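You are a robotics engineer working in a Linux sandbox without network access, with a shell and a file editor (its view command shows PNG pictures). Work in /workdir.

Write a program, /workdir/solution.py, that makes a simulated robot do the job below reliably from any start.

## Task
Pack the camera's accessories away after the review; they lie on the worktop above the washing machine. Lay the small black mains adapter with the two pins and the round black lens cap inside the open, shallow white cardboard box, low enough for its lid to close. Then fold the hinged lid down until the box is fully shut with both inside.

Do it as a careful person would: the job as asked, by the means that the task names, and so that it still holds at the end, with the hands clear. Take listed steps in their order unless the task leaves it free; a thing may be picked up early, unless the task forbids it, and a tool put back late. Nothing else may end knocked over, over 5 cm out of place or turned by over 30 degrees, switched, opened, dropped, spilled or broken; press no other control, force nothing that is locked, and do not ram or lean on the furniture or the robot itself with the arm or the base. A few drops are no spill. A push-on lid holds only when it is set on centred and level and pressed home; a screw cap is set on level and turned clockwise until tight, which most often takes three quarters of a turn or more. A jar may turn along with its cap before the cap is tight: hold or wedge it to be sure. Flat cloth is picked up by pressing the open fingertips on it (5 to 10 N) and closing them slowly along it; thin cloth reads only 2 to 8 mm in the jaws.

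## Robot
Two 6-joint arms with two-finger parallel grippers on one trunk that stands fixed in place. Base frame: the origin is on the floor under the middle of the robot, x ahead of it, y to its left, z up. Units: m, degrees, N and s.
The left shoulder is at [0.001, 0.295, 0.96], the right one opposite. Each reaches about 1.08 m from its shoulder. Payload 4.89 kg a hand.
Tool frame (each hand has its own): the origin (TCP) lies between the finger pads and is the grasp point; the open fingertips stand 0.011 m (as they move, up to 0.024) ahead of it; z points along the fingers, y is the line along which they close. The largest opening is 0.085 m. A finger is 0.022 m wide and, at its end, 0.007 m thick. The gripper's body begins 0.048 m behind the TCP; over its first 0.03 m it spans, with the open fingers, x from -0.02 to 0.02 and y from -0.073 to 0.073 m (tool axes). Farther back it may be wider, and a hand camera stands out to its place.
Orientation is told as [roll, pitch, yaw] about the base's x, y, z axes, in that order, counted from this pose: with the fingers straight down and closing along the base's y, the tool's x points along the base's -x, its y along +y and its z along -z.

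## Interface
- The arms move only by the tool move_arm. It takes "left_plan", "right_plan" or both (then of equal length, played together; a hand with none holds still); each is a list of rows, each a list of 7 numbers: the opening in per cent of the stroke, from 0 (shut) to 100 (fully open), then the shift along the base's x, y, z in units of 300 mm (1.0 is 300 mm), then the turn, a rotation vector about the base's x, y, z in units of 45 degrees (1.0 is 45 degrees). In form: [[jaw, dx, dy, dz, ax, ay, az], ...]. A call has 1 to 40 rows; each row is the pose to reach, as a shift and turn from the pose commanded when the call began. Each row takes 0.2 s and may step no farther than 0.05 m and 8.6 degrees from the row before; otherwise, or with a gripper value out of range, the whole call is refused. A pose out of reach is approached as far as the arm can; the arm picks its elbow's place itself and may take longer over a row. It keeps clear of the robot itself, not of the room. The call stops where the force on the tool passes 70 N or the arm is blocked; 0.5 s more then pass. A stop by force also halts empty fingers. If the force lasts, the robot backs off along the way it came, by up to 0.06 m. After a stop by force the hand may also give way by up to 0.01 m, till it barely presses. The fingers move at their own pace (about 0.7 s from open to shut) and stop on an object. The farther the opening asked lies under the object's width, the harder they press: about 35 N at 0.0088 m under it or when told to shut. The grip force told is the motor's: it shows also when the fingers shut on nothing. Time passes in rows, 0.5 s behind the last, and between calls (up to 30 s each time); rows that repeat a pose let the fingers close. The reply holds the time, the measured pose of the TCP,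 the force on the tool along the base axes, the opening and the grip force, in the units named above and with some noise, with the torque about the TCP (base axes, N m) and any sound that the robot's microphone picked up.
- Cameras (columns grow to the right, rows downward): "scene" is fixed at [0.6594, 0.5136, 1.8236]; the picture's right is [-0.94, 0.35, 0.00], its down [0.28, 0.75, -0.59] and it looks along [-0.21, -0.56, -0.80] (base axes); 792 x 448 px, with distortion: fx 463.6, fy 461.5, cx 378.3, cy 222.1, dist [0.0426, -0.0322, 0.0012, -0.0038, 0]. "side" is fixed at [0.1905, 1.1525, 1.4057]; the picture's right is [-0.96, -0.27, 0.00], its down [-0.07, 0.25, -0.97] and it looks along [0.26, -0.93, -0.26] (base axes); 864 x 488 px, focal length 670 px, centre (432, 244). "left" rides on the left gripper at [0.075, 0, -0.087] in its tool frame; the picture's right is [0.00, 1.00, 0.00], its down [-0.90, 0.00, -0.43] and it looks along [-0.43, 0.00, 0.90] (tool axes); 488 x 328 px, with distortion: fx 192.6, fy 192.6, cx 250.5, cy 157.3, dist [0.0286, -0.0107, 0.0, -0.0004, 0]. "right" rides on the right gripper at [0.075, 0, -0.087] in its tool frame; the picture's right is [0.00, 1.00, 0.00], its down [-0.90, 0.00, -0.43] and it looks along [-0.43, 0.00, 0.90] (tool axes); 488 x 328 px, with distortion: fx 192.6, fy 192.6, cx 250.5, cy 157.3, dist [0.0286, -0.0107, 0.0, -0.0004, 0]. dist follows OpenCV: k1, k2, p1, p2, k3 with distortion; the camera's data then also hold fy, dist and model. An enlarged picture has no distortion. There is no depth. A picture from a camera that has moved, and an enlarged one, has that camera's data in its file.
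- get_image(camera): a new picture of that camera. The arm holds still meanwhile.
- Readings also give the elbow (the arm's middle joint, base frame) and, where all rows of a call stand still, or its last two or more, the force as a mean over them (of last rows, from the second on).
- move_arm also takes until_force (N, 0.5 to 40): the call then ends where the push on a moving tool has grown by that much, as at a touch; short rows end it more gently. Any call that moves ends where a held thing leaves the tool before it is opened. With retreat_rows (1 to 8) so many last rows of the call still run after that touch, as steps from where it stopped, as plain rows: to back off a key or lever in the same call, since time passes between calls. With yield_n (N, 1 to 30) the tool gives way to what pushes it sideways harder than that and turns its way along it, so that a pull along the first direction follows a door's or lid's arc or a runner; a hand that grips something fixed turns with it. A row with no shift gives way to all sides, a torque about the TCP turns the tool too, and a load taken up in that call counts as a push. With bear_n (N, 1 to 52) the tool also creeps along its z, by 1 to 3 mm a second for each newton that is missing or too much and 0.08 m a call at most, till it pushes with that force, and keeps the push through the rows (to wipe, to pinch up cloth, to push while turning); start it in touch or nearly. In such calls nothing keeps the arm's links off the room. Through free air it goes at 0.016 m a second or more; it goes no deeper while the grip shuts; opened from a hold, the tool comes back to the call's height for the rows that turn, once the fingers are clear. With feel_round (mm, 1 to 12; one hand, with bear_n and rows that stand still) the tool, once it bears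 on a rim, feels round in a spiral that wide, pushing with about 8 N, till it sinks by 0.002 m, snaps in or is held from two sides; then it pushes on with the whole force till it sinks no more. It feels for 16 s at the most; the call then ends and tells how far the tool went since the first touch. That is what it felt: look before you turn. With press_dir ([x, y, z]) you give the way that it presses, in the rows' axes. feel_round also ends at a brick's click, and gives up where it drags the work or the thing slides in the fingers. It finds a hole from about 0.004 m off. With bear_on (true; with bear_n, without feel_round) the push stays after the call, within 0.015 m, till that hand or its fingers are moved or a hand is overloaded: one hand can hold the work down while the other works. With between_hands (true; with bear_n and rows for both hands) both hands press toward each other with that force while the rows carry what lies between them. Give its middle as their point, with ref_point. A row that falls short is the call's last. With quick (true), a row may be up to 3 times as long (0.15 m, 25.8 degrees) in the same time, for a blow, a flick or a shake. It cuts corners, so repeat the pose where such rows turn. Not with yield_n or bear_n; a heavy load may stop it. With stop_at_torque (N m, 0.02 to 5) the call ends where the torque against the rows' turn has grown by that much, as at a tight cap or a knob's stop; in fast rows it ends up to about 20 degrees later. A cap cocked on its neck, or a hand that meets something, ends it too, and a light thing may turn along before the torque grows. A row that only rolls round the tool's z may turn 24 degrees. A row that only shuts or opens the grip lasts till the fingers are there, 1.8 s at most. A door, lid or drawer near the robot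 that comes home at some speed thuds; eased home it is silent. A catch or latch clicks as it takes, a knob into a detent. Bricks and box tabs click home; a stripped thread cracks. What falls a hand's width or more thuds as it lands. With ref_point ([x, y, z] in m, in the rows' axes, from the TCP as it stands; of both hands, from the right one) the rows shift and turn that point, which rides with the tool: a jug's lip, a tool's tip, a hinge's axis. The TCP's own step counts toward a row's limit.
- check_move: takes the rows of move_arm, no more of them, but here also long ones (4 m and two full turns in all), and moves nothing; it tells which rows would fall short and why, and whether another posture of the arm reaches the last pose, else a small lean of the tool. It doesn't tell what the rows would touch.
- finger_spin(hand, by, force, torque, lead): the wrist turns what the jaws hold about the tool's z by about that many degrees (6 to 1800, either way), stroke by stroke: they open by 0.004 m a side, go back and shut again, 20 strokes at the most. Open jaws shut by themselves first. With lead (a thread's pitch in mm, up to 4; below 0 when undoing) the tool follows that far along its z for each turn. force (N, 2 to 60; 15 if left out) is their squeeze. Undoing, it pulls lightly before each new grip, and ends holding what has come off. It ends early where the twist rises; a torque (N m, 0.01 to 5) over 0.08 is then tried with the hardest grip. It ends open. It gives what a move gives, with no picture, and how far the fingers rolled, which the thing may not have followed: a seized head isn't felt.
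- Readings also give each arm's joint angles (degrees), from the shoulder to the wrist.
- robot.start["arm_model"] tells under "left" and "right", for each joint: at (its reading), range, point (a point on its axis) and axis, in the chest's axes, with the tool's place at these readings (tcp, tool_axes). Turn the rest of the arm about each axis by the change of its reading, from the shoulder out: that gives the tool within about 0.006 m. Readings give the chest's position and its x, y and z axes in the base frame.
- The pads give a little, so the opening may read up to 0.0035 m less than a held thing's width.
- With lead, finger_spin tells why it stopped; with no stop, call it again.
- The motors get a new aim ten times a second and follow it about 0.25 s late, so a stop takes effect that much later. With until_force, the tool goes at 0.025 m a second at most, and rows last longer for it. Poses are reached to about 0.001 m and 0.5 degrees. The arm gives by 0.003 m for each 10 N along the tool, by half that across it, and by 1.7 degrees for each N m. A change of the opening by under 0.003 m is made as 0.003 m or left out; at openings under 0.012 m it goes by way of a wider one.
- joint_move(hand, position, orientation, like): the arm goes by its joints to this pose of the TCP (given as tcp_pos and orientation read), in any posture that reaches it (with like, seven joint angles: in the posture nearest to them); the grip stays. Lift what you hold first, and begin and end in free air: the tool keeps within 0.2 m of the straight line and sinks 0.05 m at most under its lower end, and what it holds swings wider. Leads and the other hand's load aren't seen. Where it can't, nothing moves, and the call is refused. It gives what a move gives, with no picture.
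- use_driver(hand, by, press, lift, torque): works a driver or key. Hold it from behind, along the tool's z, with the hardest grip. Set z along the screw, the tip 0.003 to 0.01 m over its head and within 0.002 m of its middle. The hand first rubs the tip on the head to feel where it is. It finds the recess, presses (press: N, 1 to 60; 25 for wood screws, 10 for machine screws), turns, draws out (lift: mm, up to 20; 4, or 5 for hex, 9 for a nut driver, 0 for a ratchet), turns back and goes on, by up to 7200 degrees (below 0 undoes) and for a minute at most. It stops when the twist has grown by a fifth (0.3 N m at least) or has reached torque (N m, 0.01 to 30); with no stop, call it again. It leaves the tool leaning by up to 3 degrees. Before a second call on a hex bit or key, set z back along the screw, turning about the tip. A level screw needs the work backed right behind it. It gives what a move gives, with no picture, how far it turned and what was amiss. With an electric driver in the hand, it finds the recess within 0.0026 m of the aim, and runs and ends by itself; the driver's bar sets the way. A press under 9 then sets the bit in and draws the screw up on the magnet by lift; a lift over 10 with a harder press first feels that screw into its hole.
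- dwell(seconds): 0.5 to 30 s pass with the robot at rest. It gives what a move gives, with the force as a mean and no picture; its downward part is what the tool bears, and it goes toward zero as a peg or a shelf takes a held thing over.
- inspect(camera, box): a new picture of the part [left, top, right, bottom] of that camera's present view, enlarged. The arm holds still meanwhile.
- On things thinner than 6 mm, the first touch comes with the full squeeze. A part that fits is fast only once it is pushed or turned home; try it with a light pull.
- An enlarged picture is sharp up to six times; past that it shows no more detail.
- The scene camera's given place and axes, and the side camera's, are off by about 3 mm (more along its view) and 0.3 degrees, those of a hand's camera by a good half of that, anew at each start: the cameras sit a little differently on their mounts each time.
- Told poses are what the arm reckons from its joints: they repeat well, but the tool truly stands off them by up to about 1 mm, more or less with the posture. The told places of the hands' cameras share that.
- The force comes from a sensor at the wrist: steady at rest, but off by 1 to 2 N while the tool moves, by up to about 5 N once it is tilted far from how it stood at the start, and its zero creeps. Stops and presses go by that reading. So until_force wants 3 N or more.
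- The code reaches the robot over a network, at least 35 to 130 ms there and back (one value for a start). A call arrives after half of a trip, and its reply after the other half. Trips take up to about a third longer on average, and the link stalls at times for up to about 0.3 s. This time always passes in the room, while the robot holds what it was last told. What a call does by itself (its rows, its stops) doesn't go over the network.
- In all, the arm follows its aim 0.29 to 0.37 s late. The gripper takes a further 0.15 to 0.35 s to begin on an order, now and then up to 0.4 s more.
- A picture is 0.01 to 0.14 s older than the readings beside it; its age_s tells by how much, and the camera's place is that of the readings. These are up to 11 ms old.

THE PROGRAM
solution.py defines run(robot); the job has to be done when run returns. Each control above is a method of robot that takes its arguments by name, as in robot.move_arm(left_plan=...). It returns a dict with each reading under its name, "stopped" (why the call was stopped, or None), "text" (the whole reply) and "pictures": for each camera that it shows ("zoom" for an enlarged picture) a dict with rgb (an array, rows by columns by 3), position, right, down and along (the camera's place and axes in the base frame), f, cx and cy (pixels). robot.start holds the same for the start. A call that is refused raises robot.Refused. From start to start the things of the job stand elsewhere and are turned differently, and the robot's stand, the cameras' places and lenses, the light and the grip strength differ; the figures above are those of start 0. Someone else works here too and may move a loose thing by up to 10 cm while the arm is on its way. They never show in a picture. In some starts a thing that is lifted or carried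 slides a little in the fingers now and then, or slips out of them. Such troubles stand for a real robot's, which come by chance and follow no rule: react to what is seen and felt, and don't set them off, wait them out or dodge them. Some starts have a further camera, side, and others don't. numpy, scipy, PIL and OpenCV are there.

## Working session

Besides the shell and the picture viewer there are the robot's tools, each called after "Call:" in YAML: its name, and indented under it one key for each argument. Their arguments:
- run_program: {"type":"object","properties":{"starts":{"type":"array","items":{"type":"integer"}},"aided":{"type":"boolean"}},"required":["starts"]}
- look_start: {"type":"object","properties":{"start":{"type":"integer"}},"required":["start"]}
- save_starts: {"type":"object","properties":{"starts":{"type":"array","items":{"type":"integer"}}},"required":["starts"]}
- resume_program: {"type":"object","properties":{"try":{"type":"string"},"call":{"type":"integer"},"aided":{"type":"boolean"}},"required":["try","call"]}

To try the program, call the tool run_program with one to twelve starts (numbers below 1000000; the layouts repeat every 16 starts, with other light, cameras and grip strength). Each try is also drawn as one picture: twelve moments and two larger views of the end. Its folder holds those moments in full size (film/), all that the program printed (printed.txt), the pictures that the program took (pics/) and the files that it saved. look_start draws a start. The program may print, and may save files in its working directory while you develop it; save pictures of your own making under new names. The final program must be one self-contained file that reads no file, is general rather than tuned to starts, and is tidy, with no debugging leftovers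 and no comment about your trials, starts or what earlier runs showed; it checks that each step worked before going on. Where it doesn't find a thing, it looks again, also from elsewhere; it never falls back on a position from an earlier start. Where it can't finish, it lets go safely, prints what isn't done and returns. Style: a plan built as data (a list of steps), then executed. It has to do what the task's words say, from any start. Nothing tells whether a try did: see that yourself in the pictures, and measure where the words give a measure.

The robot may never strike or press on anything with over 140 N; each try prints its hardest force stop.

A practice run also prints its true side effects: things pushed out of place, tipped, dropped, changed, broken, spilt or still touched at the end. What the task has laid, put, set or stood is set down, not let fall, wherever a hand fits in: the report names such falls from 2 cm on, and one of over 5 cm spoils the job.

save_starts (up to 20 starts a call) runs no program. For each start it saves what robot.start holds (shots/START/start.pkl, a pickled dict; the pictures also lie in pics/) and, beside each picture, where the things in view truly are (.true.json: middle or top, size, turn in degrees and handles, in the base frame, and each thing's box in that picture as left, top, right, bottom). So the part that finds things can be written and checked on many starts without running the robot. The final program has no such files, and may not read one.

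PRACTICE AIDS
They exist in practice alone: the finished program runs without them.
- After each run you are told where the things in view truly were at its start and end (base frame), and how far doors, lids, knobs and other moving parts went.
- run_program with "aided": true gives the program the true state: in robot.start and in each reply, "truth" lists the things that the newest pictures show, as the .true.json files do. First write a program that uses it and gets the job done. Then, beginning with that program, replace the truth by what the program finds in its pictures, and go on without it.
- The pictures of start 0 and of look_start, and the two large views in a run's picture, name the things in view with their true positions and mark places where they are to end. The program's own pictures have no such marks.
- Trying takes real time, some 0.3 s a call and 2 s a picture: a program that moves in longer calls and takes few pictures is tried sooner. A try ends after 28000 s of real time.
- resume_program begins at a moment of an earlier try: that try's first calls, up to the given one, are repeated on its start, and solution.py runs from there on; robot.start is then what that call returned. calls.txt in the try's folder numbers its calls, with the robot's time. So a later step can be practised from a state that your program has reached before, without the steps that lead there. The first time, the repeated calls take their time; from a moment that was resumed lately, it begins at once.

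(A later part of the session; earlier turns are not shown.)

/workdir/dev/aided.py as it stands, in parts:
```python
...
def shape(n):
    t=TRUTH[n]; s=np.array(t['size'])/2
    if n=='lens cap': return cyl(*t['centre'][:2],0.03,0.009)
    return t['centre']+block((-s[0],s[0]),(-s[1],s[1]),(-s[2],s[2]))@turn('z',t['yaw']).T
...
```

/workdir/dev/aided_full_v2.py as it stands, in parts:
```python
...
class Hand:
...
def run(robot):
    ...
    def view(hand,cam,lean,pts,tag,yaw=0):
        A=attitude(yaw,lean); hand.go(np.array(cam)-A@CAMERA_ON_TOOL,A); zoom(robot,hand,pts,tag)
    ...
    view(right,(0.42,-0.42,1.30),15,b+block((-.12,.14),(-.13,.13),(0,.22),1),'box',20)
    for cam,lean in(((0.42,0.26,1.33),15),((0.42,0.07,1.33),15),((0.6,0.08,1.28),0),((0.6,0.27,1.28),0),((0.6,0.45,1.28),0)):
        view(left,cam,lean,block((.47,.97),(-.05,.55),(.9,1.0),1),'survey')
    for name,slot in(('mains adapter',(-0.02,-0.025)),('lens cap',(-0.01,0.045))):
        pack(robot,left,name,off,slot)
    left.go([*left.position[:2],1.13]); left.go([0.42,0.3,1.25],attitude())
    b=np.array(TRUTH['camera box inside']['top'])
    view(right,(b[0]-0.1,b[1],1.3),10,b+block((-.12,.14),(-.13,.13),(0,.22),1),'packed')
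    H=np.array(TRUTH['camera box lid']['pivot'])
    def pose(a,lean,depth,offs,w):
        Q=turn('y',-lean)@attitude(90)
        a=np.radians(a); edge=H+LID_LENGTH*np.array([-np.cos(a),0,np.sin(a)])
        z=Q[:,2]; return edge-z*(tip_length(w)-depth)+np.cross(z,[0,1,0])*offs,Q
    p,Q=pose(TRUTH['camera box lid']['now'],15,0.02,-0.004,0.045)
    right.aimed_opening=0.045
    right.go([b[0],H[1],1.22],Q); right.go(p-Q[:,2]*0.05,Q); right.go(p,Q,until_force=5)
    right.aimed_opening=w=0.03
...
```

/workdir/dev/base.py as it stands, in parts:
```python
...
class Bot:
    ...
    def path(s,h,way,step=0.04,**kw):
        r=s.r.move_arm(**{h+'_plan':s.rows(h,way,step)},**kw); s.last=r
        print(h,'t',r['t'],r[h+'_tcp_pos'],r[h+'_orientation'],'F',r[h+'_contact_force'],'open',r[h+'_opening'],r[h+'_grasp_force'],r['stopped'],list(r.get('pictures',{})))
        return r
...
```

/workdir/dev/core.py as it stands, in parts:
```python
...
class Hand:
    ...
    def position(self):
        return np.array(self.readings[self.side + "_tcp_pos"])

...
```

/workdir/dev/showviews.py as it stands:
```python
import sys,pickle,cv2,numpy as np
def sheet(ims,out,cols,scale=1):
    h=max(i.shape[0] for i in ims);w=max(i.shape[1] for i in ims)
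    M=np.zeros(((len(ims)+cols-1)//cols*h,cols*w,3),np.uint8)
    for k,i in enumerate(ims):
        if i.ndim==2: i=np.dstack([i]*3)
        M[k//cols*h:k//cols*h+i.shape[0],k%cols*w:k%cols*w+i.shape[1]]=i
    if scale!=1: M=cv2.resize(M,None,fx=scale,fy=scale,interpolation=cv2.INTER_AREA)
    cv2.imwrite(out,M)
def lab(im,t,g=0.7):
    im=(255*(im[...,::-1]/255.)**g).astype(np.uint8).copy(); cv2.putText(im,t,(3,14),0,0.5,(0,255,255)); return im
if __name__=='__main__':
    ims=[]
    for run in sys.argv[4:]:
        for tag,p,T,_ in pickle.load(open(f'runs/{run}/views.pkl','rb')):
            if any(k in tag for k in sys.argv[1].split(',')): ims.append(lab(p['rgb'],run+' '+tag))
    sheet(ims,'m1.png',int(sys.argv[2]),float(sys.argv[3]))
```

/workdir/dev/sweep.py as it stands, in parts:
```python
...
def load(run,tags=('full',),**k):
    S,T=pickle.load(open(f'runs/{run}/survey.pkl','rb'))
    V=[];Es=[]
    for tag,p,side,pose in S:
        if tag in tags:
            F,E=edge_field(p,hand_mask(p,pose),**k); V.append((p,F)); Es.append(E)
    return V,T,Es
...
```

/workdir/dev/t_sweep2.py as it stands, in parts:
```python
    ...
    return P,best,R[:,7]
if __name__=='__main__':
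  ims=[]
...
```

View /workdir/m1.png

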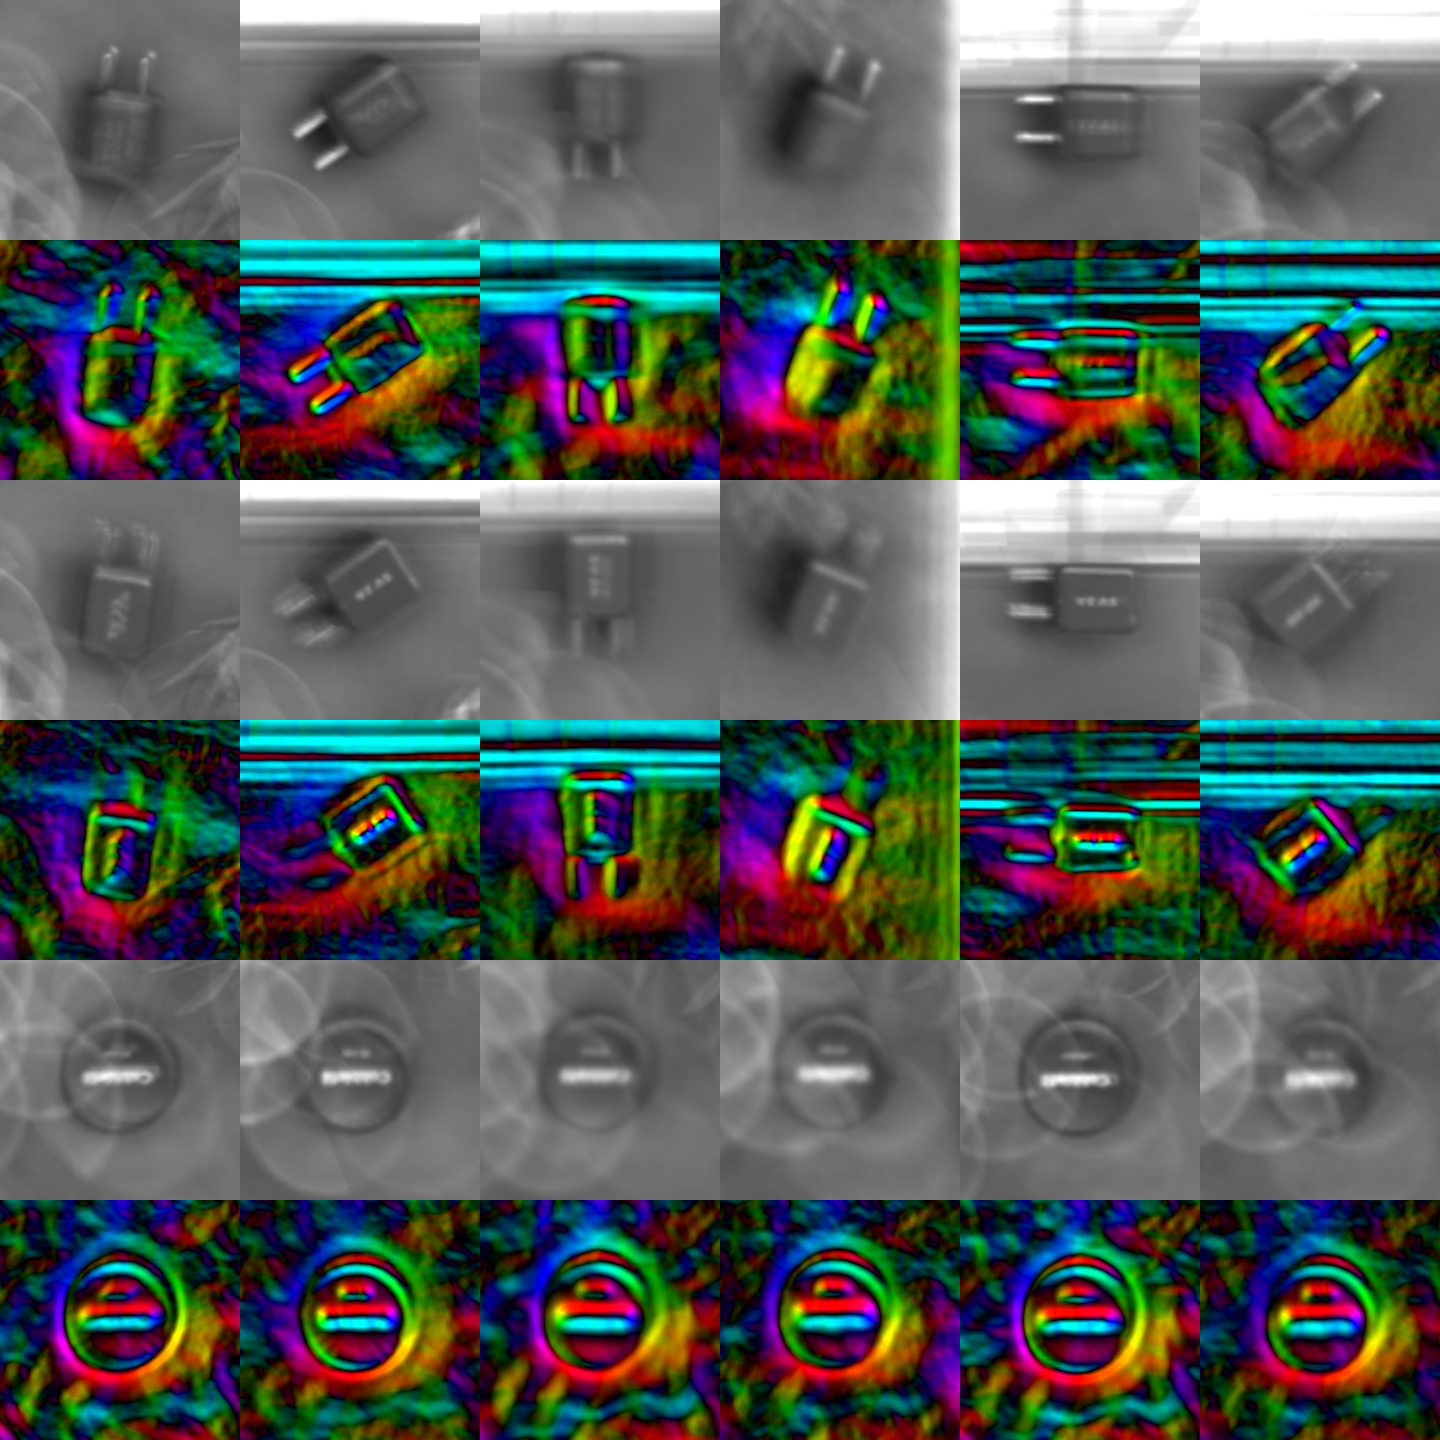

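```bash
mkdir -p /workdir/src && cd /workdir && cat > src/a_head.py <<'E'
"""Pack a mains adapter and a lens cap into an open box and fold its lid shut.

Both hand cameras survey the worktop, and the edges in their pictures are triangulated into a
height map. The left hand carries each thing close above the worktop, round whatever stands in
the way, so that a slip is only a short fall. The right hand eases the lid down.

Lengths are in metres, angles in degrees, places in the robot's base frame.
"""
from dataclasses import dataclass
from itertools import product

import cv2
import numpy as np
from scipy import ndimage
from scipy.spatial import cKDTree
from scipy.spatial.transform import Rotation

WORKTOP = 0.90
WORK_AREA = ((0.44, 1.04), (-0.42, 0.52))

BOX_HALF = np.array([0.088, 0.102])  # from the middle to the hinge side, and along the hinge
BOX_WALL = 0.008
BOX_FLOOR = 0.003
BOX_RIM = 0.037
HINGE_HEIGHT = 0.039
LID_LENGTH = 0.176

STROKE = 0.085
CAMERA_ON_TOOL = np.array([0.075, 0.0, -0.087])
WRIST_BEHIND_TCP = 0.242
FINGERS_DOWN = np.diag([-1.0, 1.0, -1.0])
UP = np.array([0.0, 0.0, 1.0])


class Trouble(Exception):
    """A step could not be completed."""


# ---------------------------------------------------------------- shapes

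def turn(axis, degrees):
    return Rotation.from_euler(axis, degrees, degrees=True).as_matrix()


def attitude(yaw=0.0, lean=0.0):
    """Tool axes: fingers down, the wrist leant to the camera's side, then turned about the vertical."""
    return turn("z", yaw) @ turn("y", -lean) @ FINGERS_DOWN


def block(x, y, z, spacing=0.004):
    """Points on the surface of a cuboid with these three ranges."""
    ticks = [np.linspace(lo, hi, int(np.ceil(abs(hi - lo) / spacing)) + 1) for lo, hi in (x, y, z)]
    grid = np.stack(np.meshgrid(*ticks, indexing="ij"), -1)
    skin = np.ones(grid.shape[:3], bool)
    skin[1:-1, 1:-1, 1:-1] = False
    return grid[skin]


def contour(half_x, half_y, corner, height, middle=(0.0, 0.0)):
    """Points round a level rounded rectangle, and their outward normals."""
    angle = np.radians(np.arange(0.5, 360, 1.0))
    ring = np.sign([np.cos(angle), np.sin(angle)]).T * [half_x - corner, half_y - corner]
    ring = ring + corner * np.c_[np.cos(angle), np.sin(angle)]
    ring = np.vstack([ring, ring[:1]])
    run = np.r_[0, np.cumsum(np.linalg.norm(np.diff(ring, axis=0), axis=1))]
    even = np.linspace(0, run[-1], int(run[-1] / 0.001), endpoint=False)
    points = np.stack([np.interp(even, run, ring[:, axis]) for axis in (0, 1)], -1)
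    normals = (np.roll(points, -1, 0) - np.roll(points, 1, 0)) @ [[0, -1], [1, 0]]
    normals /= np.linalg.norm(normals, axis=1, keepdims=True)
    return np.c_[points + middle, np.full(len(points), height)], normals


def pattern(*strokes):
    """How a thing looks from above: contours, each weighted by how it brightens outward."""
    points = np.vstack([ring for (ring, _), _ in strokes])
    slopes = np.vstack([weight * normals for (_, normals), weight in strokes])
    return points, slopes / np.linalg.norm(slopes, axis=1).sum()


@dataclass(frozen=True, eq=False)
class Thing:
    """A thing to pack, in its own frame: the origin is under the part that the fingers hold."""
    name: str
    width: float
    is_round: bool
    surface: np.ndarray
    on_worktop: tuple
    in_box: tuple


@dataclass(frozen=True)
class Place:
    """Where something stands on the worktop, and how well the pictures bear that out."""
    x: float
    y: float
    yaw: float
    score: float = 0.0

    @property
    def foot(self):
        return np.array([self.x, self.y, WORKTOP])

    def to_base(self, points):
        return np.asarray(points) @ turn("z", self.yaw).T + self.foot

    def to_own(self, points):
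        return (np.asarray(points) - self.foot) @ turn("z", self.yaw)


ADAPTER = Thing(
    name="mains adapter", width=0.036, is_round=False,
    surface=np.vstack([block((-0.022, 0.022), (-0.018, 0.018), (0.0, 0.024)),
                       block((0.022, 0.04), (-0.012, 0.012), (0.01, 0.014))]),
    on_worktop=pattern((contour(0.0205, 0.017, 0.003, 0.022), -1.0),
                       (contour(0.009, 0.0025, 0.0025, 0.012, (0.031, 0.0095)), -1.5),
                       (contour(0.009, 0.0025, 0.0025, 0.012, (0.031, -0.0095)), -1.5),
                       (contour(0.029, 0.026, 0.01, 0.0), 0.6)),
    in_box=pattern((contour(0.0215, 0.018, 0.003, 0.025), 1.0),
                   (contour(0.0215, 0.018, 0.003, 0.005), 1.0)))

CAP = Thing(
    name="lens cap", width=0.059, is_round=True,
    surface=np.vstack([contour(radius, radius, radius, height)[0][::3]
                       for radius in (0.01, 0.02, 0.0295) for height in (0.0, 0.009)]),
    on_worktop=pattern((contour(0.0305, 0.0305, 0.0305, 0.004), 1.0),
                       (contour(0.0255, 0.0255, 0.0255, 0.008), -0.7)),
    in_box=pattern((contour(0.0295, 0.0295, 0.0295, 0.008), 1.0)))


def rim_pattern():
    """The white rim against the dark worktop; the hinge side (own +x) has no such edge."""
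    points, normals = contour(*BOX_HALF, 0.001, BOX_RIM)
    free = normals[:, 0] < 0.5
    return pattern(((points[free], normals[free]), -1.0))


def lid_edge(angle):
    """The middle of the lid's free edge in the box's frame."""
    angle = np.radians(angle)
    return np.array([BOX_HALF[0] - LID_LENGTH * np.cos(angle), 0.0, HINGE_HEIGHT + LID_LENGTH * np.sin(angle)])


def box_surface(lid_angle):
    """Points on the walls and the lid in the box's frame."""
    walls = [contour(*(BOX_HALF - inset), 0.001, BOX_RIM)[0] for inset in (0.0, BOX_WALL / 2, BOX_WALL)]
    spine = np.linspace([BOX_HALF[0], 0.0, HINGE_HEIGHT], lid_edge(lid_angle), 60)
    lid = spine[:, None] + block((-0.002, 0.002), (-BOX_HALF[1], BOX_HALF[1]), (0.0, 0.0))
    return np.vstack(walls + [lid.reshape(-1, 3)])


def tip_length(opening):
    """How far the fingertips stand ahead of the TCP; the linkage lengthens as it shuts."""
    return np.sqrt(0.0571 ** 2 - (opening / 2 - 0.0054) ** 2) - 0.0325


def gripper_surface(opening):
    """Points on the fingers, their links, the body, the camera and the wrist in the tool frame."""
    half, tip = opening / 2, tip_length(opening)
    link = block((-0.014, 0.014), (-0.012, 0.0), (-0.093, tip - 0.042), 0.006)
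    link[:, 1] += np.interp(link[:, 2], [-0.085, tip - 0.042], [0.07, half + 0.033])
    finger = np.vstack([block((-0.011, 0.011), (half, half + 0.007), (tip - 0.04, tip)),
                        block((-0.008, 0.008), (half + 0.007, half + 0.014), (tip - 0.04, tip - 0.006), 0.007),
                        block((-0.02, 0.02), (half, half + 0.014), (tip - 0.055, tip - 0.04), 0.007),
                        link])
    wrist = [contour(0.04, 0.04, 0.04, z)[0][::10] for z in np.arange(-0.095, -0.3, -0.012)]
    return np.vstack([finger, finger * [1, -1, 1], *wrist,
                      block((-0.02, 0.02), (-0.043, 0.043), (-0.095, -0.048), 0.01),
                      block((0.04, 0.098), (-0.016, 0.016), (-0.118, -0.081), 0.008),
                      block((-0.056, -0.02), (-0.016, 0.016), (-0.122, -0.078), 0.008)])

E
cat > src/b_see.py <<'E'

# ---------------------------------------------------------------- seeing

class Grid:
    """A level raster over a range of x (rows) and a range of y (columns)."""

    def __init__(self, x, y, cell):
        self.corner, self.cell = np.array([x[0], y[0]]), cell
        self.shape = (int(round((x[1] - x[0]) / cell)) + 1, int(round((y[1] - y[0]) / cell)) + 1)

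    @classmethod
    def around(cls, place, radius, cell):
        return cls((place.x - radius, place.x + radius), (place.y - radius, place.y + radius), cell)

    def cells(self, points):
        """The rows and columns of those points that lie on the grid, and which points they are."""
        index = np.rint((points[:, :2] - self.corner) / self.cell).astype(int)
        inside = (index >= 0).all(1) & (index < self.shape).all(1)
        return tuple(index[inside].T), inside

    def points(self):
        flat = self.corner + self.cell * np.moveaxis(np.indices(self.shape), 0, -1)
        return np.dstack([flat, np.full(self.shape, WORKTOP)])


class View:
    """An enlarged (hence undistorted) picture, reduced to the level direction in which it brightens.

    That direction is the same from every standpoint for a level edge, so views add up where such
    an edge truly is and cancel elsewhere.
    """

    def __init__(self, picture, gripper):
        self.position = np.array(picture["position"])
        lens = np.array([[picture["f"], 0, picture["cx"]], [0, picture["f"], picture["cy"]], [0, 0, 1]])
        self.to_pixels = lens @ np.array([picture["right"], picture["down"], picture["along"]])
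        self.grey = cv2.GaussianBlur(picture["rgb"].astype(np.float32).mean(2), (0, 0), 0.8)

        clear = np.ones(self.grey.shape, np.uint8)
        for u, v, depth in (gripper - self.position) @ self.to_pixels.T:
            if depth > 0.03:
                cv2.circle(clear, (int(u / depth), int(v / depth)), int(picture["f"] * 0.006 / depth), 0, -1)

        tone = np.log(self.grey + 0.5 * np.median(self.grey) + 1)
        du, dv = cv2.Sobel(tone, cv2.CV_32F, 1, 0), cv2.Sobel(tone, cv2.CV_32F, 0, 1)
        contrast = np.hypot(du, dv)
        grain = max(np.percentile(contrast[clear > 0], 35), 0.005)
        nearby = 2 * cv2.GaussianBlur(contrast ** 2, (0, 0), 2.0) + (2 * grain) ** 2
        strength = np.minimum(contrast / np.sqrt(nearby), 1) * clear
        v, u = np.indices(self.grey.shape)
        normal = np.dstack([du, dv, -du * u - dv * v]) @ self.to_pixels
        heading = np.arctan2(normal[..., 1], normal[..., 0])
        self.field = np.dstack([strength * np.cos(heading), strength * np.sin(heading), clear]).astype(np.float32)

        scaled = [np.clip(20 * d / grain, -2e4, 2e4).astype(np.int16) for d in (du, dv)]
        edge = (cv2.Canny(*scaled, 35, 60, L2gradient=True) > 0) & (clear > 0)
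        rays = np.c_[u[edge], v[edge], np.ones(edge.sum())] @ np.linalg.inv(self.to_pixels).T
        falling = rays[:, 2] < -0.2
        self.rays = rays[falling] / -rays[falling, 2:]
        self.headings = np.c_[np.cos(heading[edge]), np.sin(heading[edge])][falling]

    def on_level(self, image, grid, z):
        x, y = grid.corner - self.position[:2]
        warp = self.to_pixels @ [[0, grid.cell, x], [grid.cell, 0, y], [0, 0, z - self.position[2]]]
        return cv2.warpPerspective(image, warp, grid.shape[::-1], flags=cv2.INTER_LINEAR | cv2.WARP_INVERSE_MAP)


def level_slopes(views, grid, z):
    """The mean direction of brightening at height z; cells that few views show count for less."""
    total = sum(view.on_level(view.field, grid, z) for view in views)
    return total[..., :2] / (total[..., 2:] + 0.17 * len(views))


def match(views, look, grid, yaws, allowed=True):
    """The place on the grid where a pattern fits the views best."""
    points, slopes = look
    levels = {z: level_slopes(views, grid, WORKTOP + z) for z in np.unique(points[:, 2])}
    radius = int(np.linalg.norm(points[:, :2], axis=1).max() / grid.cell) + 2
    best = Place(*grid.corner, 0.0, -1.0)
    for yaw in yaws:
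        spin = turn("z", yaw)[:2, :2]
        index = np.rint(points[:, :2] @ spin.T / grid.cell).astype(int) + radius
        score = 0
        for z, level in levels.items():
            kernel = np.zeros((2 * radius + 1, 2 * radius + 1, 2), np.float32)
            np.add.at(kernel, tuple(index[points[:, 2] == z].T), slopes[points[:, 2] == z] @ spin.T)
            for axis in (0, 1):
                score += cv2.filter2D(level[..., axis], -1, kernel[..., axis], borderType=cv2.BORDER_CONSTANT)
        score = np.where(allowed, score, -1.0)
        cell = np.unravel_index(score.argmax(), score.shape)
        if score[cell] > best.score:
            best = Place(*(grid.corner + grid.cell * np.array(cell)), yaw, float(score[cell]))
    return best


def search(views, look, grid, yaws, allowed=True):
    """A coarse match over the grid, then a fine one about the best place."""
    rough = match(views, look, grid, yaws, allowed)
    size = np.linalg.norm(look[0][:, :2], axis=1).max()
    fine = Grid.around(rough, size + 0.006, 0.0007)
    near = np.linalg.norm(fine.points() - rough.foot, axis=2) < 0.005
    spread = yaws[1] - yaws[0] if len(yaws) > 1 else 0.0
    return match(views, look, fine, np.unique(rough.yaw + spread * np.linspace(-1, 1, 11)), near)

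E
cat > dev/lib.py <<'E'
import sys,pickle,time,glob
sys.path.insert(0,'/workdir/dev')
from showviews import sheet,lab
exec(''.join(open(f).read() for f in sorted(glob.glob('/workdir/src/[a-y]_*.py'))))
def mkview(p,pose):
    pos,A,w=pose
    return View(p,pos+gripper_surface(w)@A.T)
def true_place(T,thing):
    t=T[thing.name]; c=np.array(t['centre'])
    if not thing.is_round: c=c-turn('z',t['yaw'])[:,0]*0.009
    return Place(c[0],c[1],t['yaw'])
def wrapd(a): return (a+180)%360-180
def err(p,q): return '(%+.1f %+.1f %+4.0f) s=%.2f'%((p.x-q.x)*1e3,(p.y-q.y)*1e3,wrapd(p.yaw-q.yaw),p.score)
E
cat > dev/t_find.py <<'E'
from lib import *
tags=sys.argv[1].split(',')
for run in sys.argv[2:]:
    S,T=pickle.load(open(f'runs/{run}/survey.pkl','rb'))
    t=time.time(); V=[mkview(p,pose) for tag,p,side,pose in S if tag in tags]; t1=time.time()
    g=Grid(*WORK_AREA,0.002); out=[]
    for th in (ADAPTER,CAP):
        q=true_place(T,th); yaws=[q.yaw] if th.is_round else np.arange(0,360,8)
        p=search(V,th.on_worktop,g,yaws)
        f=match(V,th.on_worktop,g,yaws,np.linalg.norm(g.points()-q.foot,axis=2)>0.015)
        out.append(err(p,q)+' next %.2f@(%.2f,%.2f)'%(f.score,f.x-q.x,f.y-q.y))
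    b=T['camera box inside']['top']; p=search(V,rim_pattern(),Grid(*WORK_AREA,0.003),np.arange(-180,180,3))
    print(run,*out,'box',err(p,Place(b[0],b[1],0)),'%.1f'%p.yaw,'t %.1f %.1f'%(t1-t,time.time()-t1),sep=' | ')
E
python3 dev/t_find.py full,mid 012_start{5,8,3,13,10,14};python3 dev/t_find.py mid 012_start{5,8,3,13,10,14}
```

```text
012_start5 | (-4.2 +1.7   +2) s=0.16 next 0.14@(-0.07,-0.25) | (-2.7 -0.8   +0) s=0.20 next 0.16@(0.17,-0.08) | box | (-13.5 +3.4   +0) s=0.45 | 0.0 | t 1.2 6.9
012_start8 | (-2.5 -2.1   +2) s=0.26 next 0.16@(0.04,-0.05) | (-3.4 -2.1   +0) s=0.18 next 0.14@(0.17,-0.08) | box | (-11.2 -0.6   +0) s=0.53 | 0.0 | t 1.3 6.7
012_start3 | (-3.6 -1.1   -1) s=0.18 next 0.16@(0.38,0.16) | (-5.4 -2.1   +0) s=0.19 next 0.16@(0.17,-0.08) | box | (-6.7 +1.4 -180) s=0.55 | -180.0 | t 1.0 6.5
012_start13 | (-4.2 -1.0   +3) s=0.26 next 0.14@(0.16,-0.01) | (-6.1 -3.4   +0) s=0.17 next 0.15@(0.17,-0.08) | box | (+15.4 -0.9   +0) s=0.50 | 0.0 | t 0.9 5.9
012_start10 | (+0.1 +0.7   -2) s=0.20 next 0.17@(0.38,-0.02) | (-2.1 -1.4   +0) s=0.21 next 0.19@(0.17,-0.08) | box | (-4.0 +1.3 -180) s=0.55 | -180.0 | t 1.0 6.4
012_start14 | (-2.2 +0.7   -1) s=0.23 next 0.14@(0.38,0.13) | (-2.7 -0.1   +0) s=0.16 next 0.15@(0.17,-0.08) | box | (+16.8 +1.4   -1) s=0.47 | -0.6 | t 1.1 6.0
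012_start5 | (-2.9 +1.0   +2) s=0.18 next 0.14@(0.09,0.21) | (-2.1 -0.8   +0) s=0.22 next 0.14@(0.17,-0.08) | box | (-14.2 +3.4   -1) s=0.44 | -0.6 | t 0.5 5.3
012_start8 | (-1.9 -1.3   +0) s=0.27 next 0.17@(0.04,-0.05) | (-2.7 -2.1   +0) s=0.21 next 0.14@(0.17,-0.08) | box | (-11.2 -0.6   +0) s=0.50 | 0.0 | t 0.5 4.6
012_start3 | (-3.6 -1.1   -1) s=0.20 next 0.15@(0.38,0.16) | (-4.1 -2.1   +0) s=0.20 next 0.16@(0.17,-0.08) | box | (-5.3 +1.4 -180) s=0.60 | -180.0 | t 0.3 4.7
012_start13 | (-3.5 -1.0   +3) s=0.28 next 0.15@(-0.06,0.02) | (-5.4 -3.4   +0) s=0.20 next 0.15@(0.17,-0.08) | box | (-5.6 -0.7   +0) s=0.51 | 0.0 | t 0.4 4.8
012_start10 | (+0.7 +0.8   -2) s=0.22 next 0.16@(0.00,-0.06) | (-1.4 -2.1   +0) s=0.21 next 0.18@(0.17,-0.08) | box | (-3.3 +1.3 -180) s=0.58 | -180.0 | t 0.4 4.8
012_start14 | (-1.5 +0.7   -1) s=0.25 next 0.14@(0.38,0.13) | (-2.8 +0.6   +0) s=0.17 next 0.15@(0.17,-0.08) | box | (+16.8 +1.4   -1) s=0.41 | -0.6 | t 0.4 4.9
```

```bash
cd /workdir && cat > dev/t_prof.py <<'E'
from lib import *
def sample(V,P,N):
    tot=np.zeros(P.shape[:-1]+(3,),np.float32)
    for v in V:
        q=(P-v.position)@v.to_pixels.T; uv=(q[...,:2]/q[...,2:]).astype(np.float32)
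        tot+=cv2.remap(v.field,uv.reshape(-1,P.shape[-2],2),None,cv2.INTER_LINEAR).reshape(tot.shape)
    return ((tot[...,:2]*N).sum(-1)/(tot[...,2]+0.17*len(V))).mean(-1)
def prof(V,place,pts,nrm,zs,offs):
    P=pts[None,None,:,:]*[1,1,0]+offs[None,:,None,None]*np.c_[nrm,0*nrm[:,0]]+zs[:,None,None,None]*UP
    return sample(V,place.to_base(P),nrm@turn('z',place.yaw)[:2,:2].T)
def show(A,t,s=6):
    im=np.dstack([np.clip(-A*600,0,255),np.zeros_like(A),np.clip(A*600,0,255)]).astype(np.uint8)[::-1]
    im=cv2.resize(im,None,fx=s,fy=s,interpolation=cv2.INTER_NEAREST); h,w=im.shape[:2]
    im[:,w//2]=90; im[h-s*10-3,:]=90
    for k in range(2,6): im[h-s*10*k-3,::4]=120
    cv2.putText(im,t,(2,12),0,0.45,(0,255,0)); return im
if __name__=='__main__':
  R={}
  offs=np.arange(-.016,.0161,.001); zs=np.arange(-.01,.0451,.001)
  for run in sys.argv[1:]:
    S,T=pickle.load(open(f'runs/{run}/survey.pkl','rb'))
    V=[mkview(p,pose) for tag,p,side,pose in S if tag=='mid']
    c=true_place(T,CAP); c=Place(c.x,c.y,0); a=true_place(T,ADAPTER); b=Place(*T['camera box inside']['top'][:2],0)
    pc,nc=contour(.0295,.0295,.0295,0); pa,na=contour(.0215,.018,.003,0); pb,nb=contour(*BOX_HALF,.001,0); pp,npn=contour(.009,.002,.002,0,(.031,.0095))
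    for n,pl,p,nn,m in (('cap front',c,pc,nc,nc[:,0]<-.7),('cap back',c,pc,nc,nc[:,0]>.7),('cap +y',c,pc,nc,nc[:,1]>.7),('cap -y',c,pc,nc,nc[:,1]<-.7),
        ('ad sides',a,pa,na,abs(na[:,1])>.9),('ad pinend',a,pa,na,na[:,0]>.9),('ad back',a,pa,na,na[:,0]<-.9),('pin out',a,pp,npn,npn[:,1]>.9),
        ('box front',b,pb,nb,nb[:,0]<-.9),('box back',b,pb,nb,nb[:,0]>.9),('box +y',b,pb,nb,nb[:,1]>.9),('box -y',b,pb,nb,nb[:,1]<-.9)):
        R.setdefault(n,[]).append(prof(V,pl,p[m][::2],nn[m][::2],zs,offs))
  sheet([show(np.mean(v,0),n) for n,v in R.items()]+[show(v,'box front') for v in R['box front']],'m1.png',6)
E
python3 dev/t_prof.py 012_start{5,8,3,13,10,14}
```

```text
(no output)
```

View /workdir/m1.png

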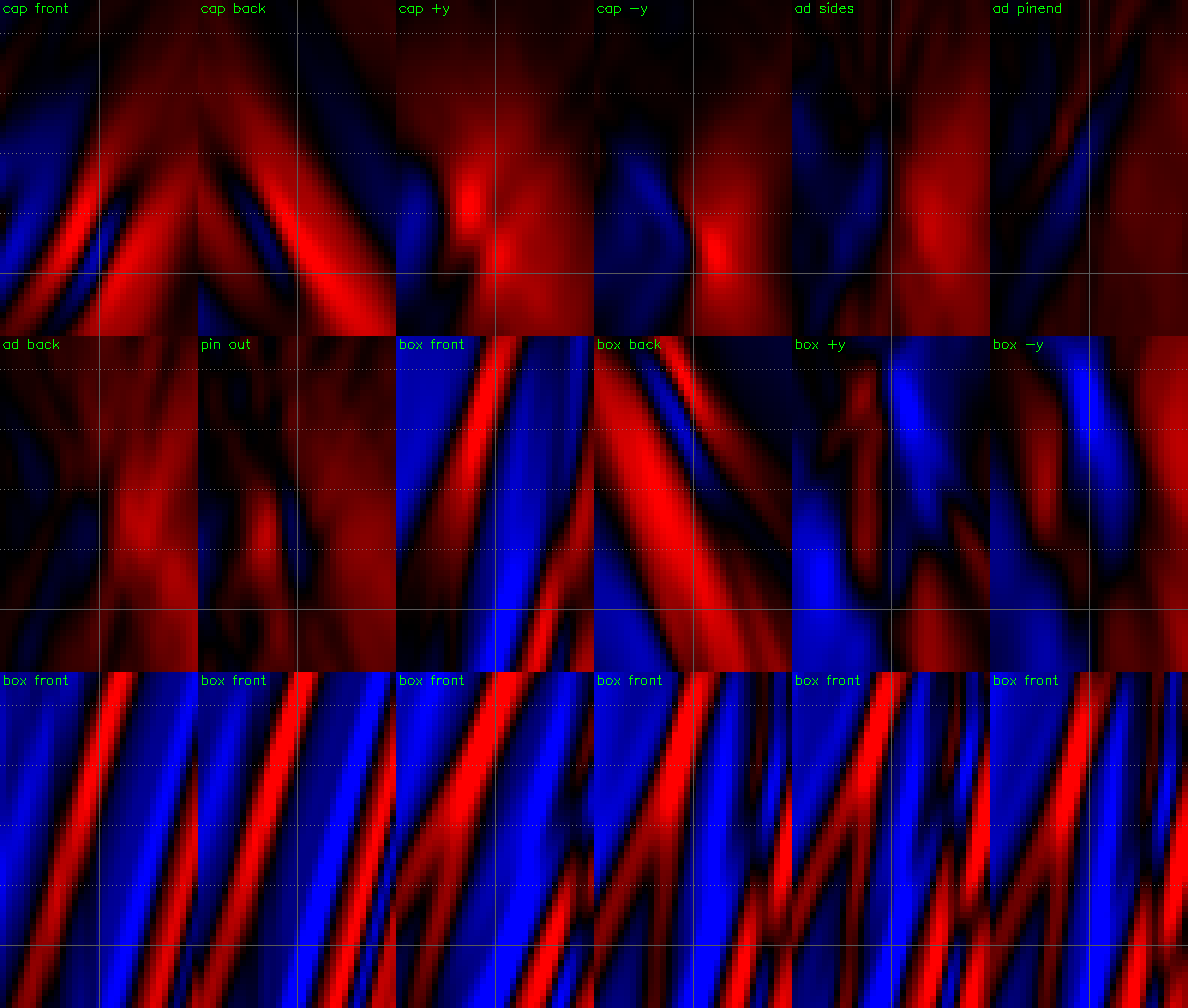

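```bash
cd /workdir && cat > dev/t_box.py <<'E'
from lib import *
ims=[]
S,T=pickle.load(open('runs/012_start10/survey.pkl','rb'))
print(T['camera box'],T['camera box inside'],T['camera box lid'])
b=Place(*T['camera box inside']['top'][:2],0)
g=Grid.around(b,0.125,0.0004)
L=[s for s in S if s[0]=='mid']
for k in (1,3,4,7):
    tag,p,side,pose=L[k]; v=mkview(p,pose)
    im=v.on_level(p['rgb'],g,0.937)[...,::-1].copy()
    for h in (BOX_HALF,BOX_HALF-.008):
        (i,j),_=g.cells(b.to_base(contour(*h,.001,0)[0][::6])); im[i,j]=(0,0,255); im[i+1,j]=(0,0,255);im[i,j+1]=(0,0,255)
    cv2.putText(im,str(np.round(v.position-b.foot,2)),(3,14),0,0.5,(0,255,255)); ims.append(im)
sheet(ims,'m1.png',2)
E
python3 dev/t_box.py
```

```text
{'name': 'camera box', 'centre': [0.65, -0.21, 0.918], 'size': [0.204, 0.176, 0.037], 'yaw': -90.0, 'tilt': 0, 'foot_top_z': [0.9, 0.937]} {'name': 'camera box inside', 'top': [0.65, -0.21, 0.903], 'size': [0.188, 0.16], 'yaw': -90.0} {'name': 'camera box lid', 'centre': [0.75, -0.211, 1.026], 'handles': [[0.762, -0.211, 1.112]], 'moves': 'turns', 'axis': [0.0, 1.0, 0.0], 'pivot': [0.738, -0.211, 0.939], 'now': 98.0, 'shut_open': [0.0, 150.0]}
```

View /workdir/m1.png

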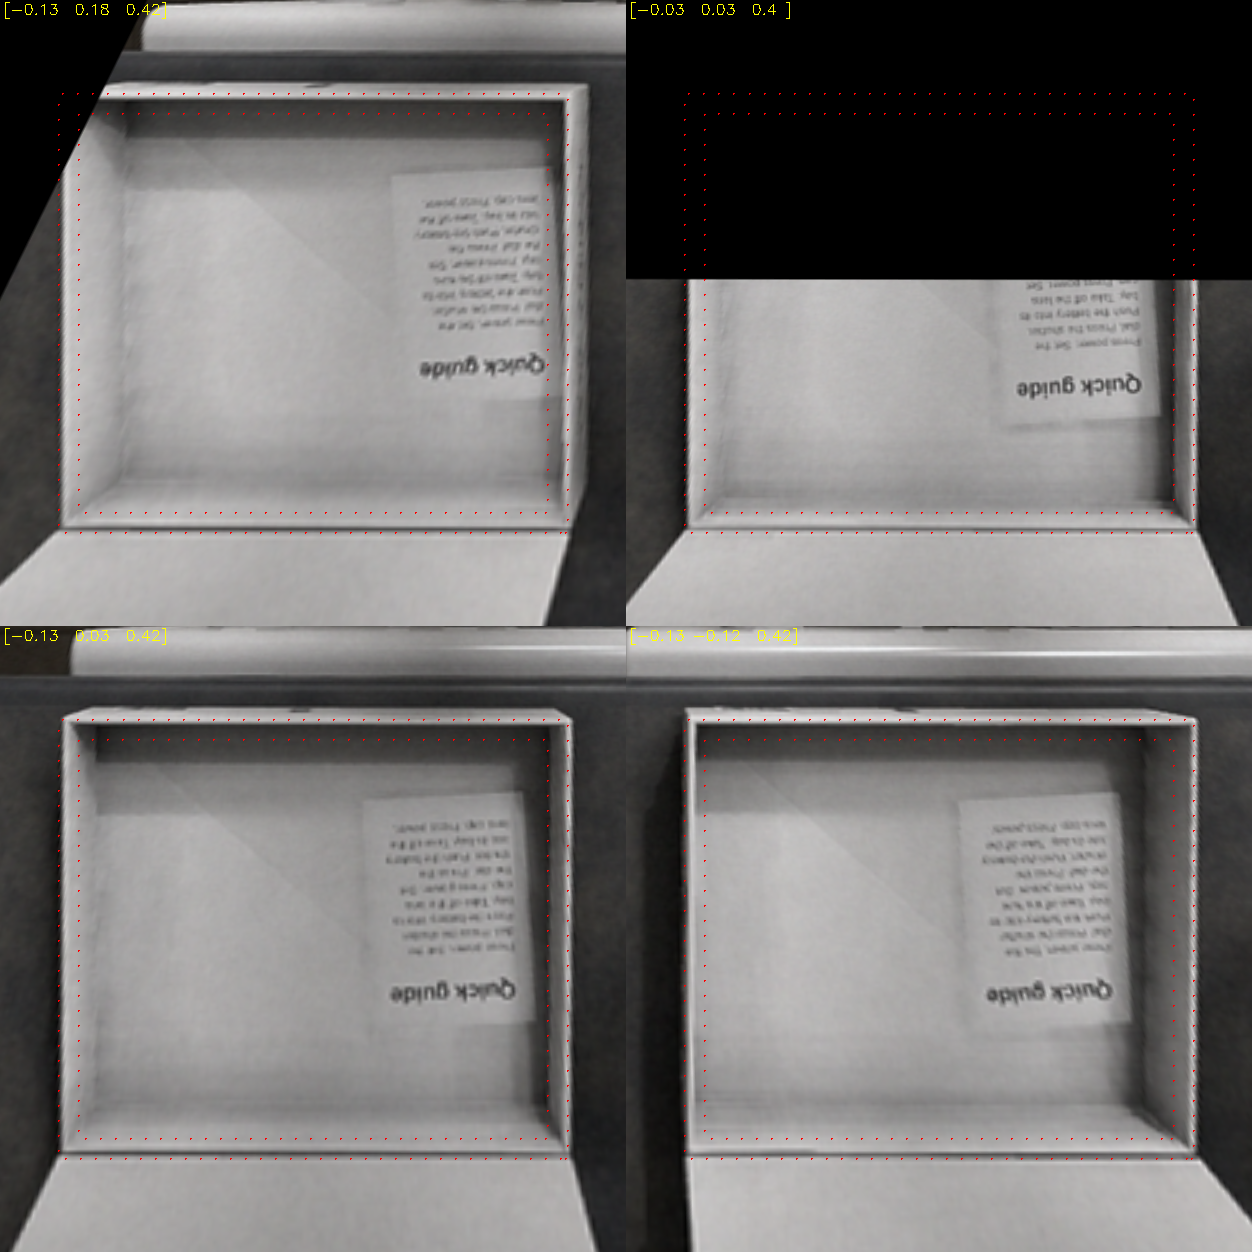

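```bash
cd /workdir && python3 - <<'E'
import re
s=open('src/a_head.py').read()
s=s.replace("BOX_WALL = 0.008","BOX_WALL = 0.003")
a=s.index("def rim_pattern"); b=s.index("def lid_edge")
s=s[:a]+'''def rim_pattern():
    """The white rim, lighter than both the shaded inside and the dark worktop."""
    return pattern((contour(*(BOX_HALF - BOX_WALL - 0.0005), 0.001, BOX_RIM), 1.5),
                   (contour(*(BOX_HALF + 0.001), 0.001, BOX_RIM), -1.0),
                   (contour(*(BOX_HALF + 0.001), 0.001, 0.0), -1.0))


'''+s[b:]
s=s.replace("for inset in (0.0, BOX_WALL / 2, BOX_WALL)]","for inset in (0.0, BOX_WALL)]")
s=s.replace('''    on_worktop=pattern((contour(0.0305, 0.0305, 0.0305, 0.004), 1.0),
                       (contour(0.0255, 0.0255, 0.0255, 0.008), -0.7)),''','''    on_worktop=pattern((contour(0.0315, 0.0315, 0.0315, 0.001), 1.0),
                       (contour(0.0285, 0.0285, 0.0285, 0.005), -0.6),
                       (contour(0.0255, 0.0255, 0.0255, 0.01), 0.6)),''')
open('src/a_head.py','w').write(s)
E
cat >> src/b_see.py <<'E'

def edge_cloud(views, area, heights):
    """Triangulate the pictures' edges: each goes to the height at which the other views agree most."""
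    grid = Grid(*area, 0.002)
    origins = np.vstack([np.broadcast_to(view.position, view.rays.shape) for view in views])
    rays, headings = np.vstack([view.rays for view in views]), np.vstack([view.headings for view in views])
    owners = np.concatenate([np.full(len(view.rays), number) for number, view in enumerate(views)])
    agreement, cloud = np.zeros(len(rays)), np.zeros_like(rays)
    for z in heights:
        slopes = level_slopes(views, grid, z)
        sharpness = np.sqrt(cv2.GaussianBlur((slopes ** 2).sum(2), (0, 0), 1.0))
        points = origins + rays * (origins[:, 2:] - z)
        cells, inside = grid.cells(points)
        score = np.zeros(len(rays))
        score[inside] = ((slopes[cells] * headings[inside]).sum(1) + sharpness[cells]) / 2
        better = score > agreement
        agreement[better], cloud[better] = score[better], points[better]
    sure = (agreement > AGREE) & (cloud[:, 2] > WORKTOP + 0.012)
    cloud, owners = cloud[sure], owners[sure]
    witnesses = sum(np.isfinite(cKDTree(cloud[owners == number]).query(cloud, distance_upper_bound=0.003)[0])
                    for number in np.unique(owners))
    return cloud, witnesses, agreement[sure]
AGREE=0.18
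E
cat > dev/t_cloud.py <<'E'
from lib import *
def hmap(Q,g):
    c,ins=g.cells(Q); H=np.zeros(g.shape); np.maximum.at(H,c,Q[ins,2]-0.9)
    im=cv2.applyColorMap((H/0.34*255).clip(0,255).astype(np.uint8),cv2.COLORMAP_TURBO); im[H<=0]=0; return im
if __name__=='__main__':
  ims=[]; tags=sys.argv[1].split(',')
  for run in sys.argv[2:]:
    S,T=pickle.load(open(f'runs/{run}/survey.pkl','rb'))
    V=[mkview(p,pose) for tag,p,side,pose in S if tag in tags]; t=time.time()
    P,w,a=edge_cloud(V,((0.38,1.08),(-.44,.56)),np.arange(0.8,1.22,0.003)); print(time.time()-t,len(P))
    b=Place(*T['camera box inside']['top'][:2],0); g=Grid((b.x-.13,b.x+.32),(b.y-.14,b.y+.56),0.002)
    print(err(search(V,rim_pattern(),Grid(*WORK_AREA,0.003),np.arange(-90,90,3)),b),err(search(V,CAP.on_worktop,Grid(*WORK_AREA,0.002),[-90]),true_place(T,CAP)))
    for thr,n in((0.18,6),(0.22,5),(0.22,7),(0.26,5)): ims.append(hmap(P[(a>thr)&(w>=n*len(tags))],g))
  sheet([cv2.resize(i,None,fx=1.4,fy=1.4,interpolation=cv2.INTER_NEAREST) for i in ims],'m1.png',4)
E
python3 dev/t_cloud.py mid 012_start{5,8,3,13,14}
```

```text
8.627248048782349 173665
(-46.3 +3.4   -1) s=0.12 (-1.0 -1.1   +0) s=0.21
8.755960941314697 175371
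(+12.1 -13.3  -90) s=0.15 (-1.7 -1.7   +0) s=0.29
8.166051626205444 138383
(-6.4 +0.7   -1) s=0.18 (-1.7 -1.7   +0) s=0.24
8.634006261825562 165954
(+11.0 +12.0  -90) s=0.19 (-3.1 -2.4   +0) s=0.24
8.549851417541504 161680
(+11.0 +4.4  -90) s=0.14 (-0.4 +0.3   +0) s=0.23
```

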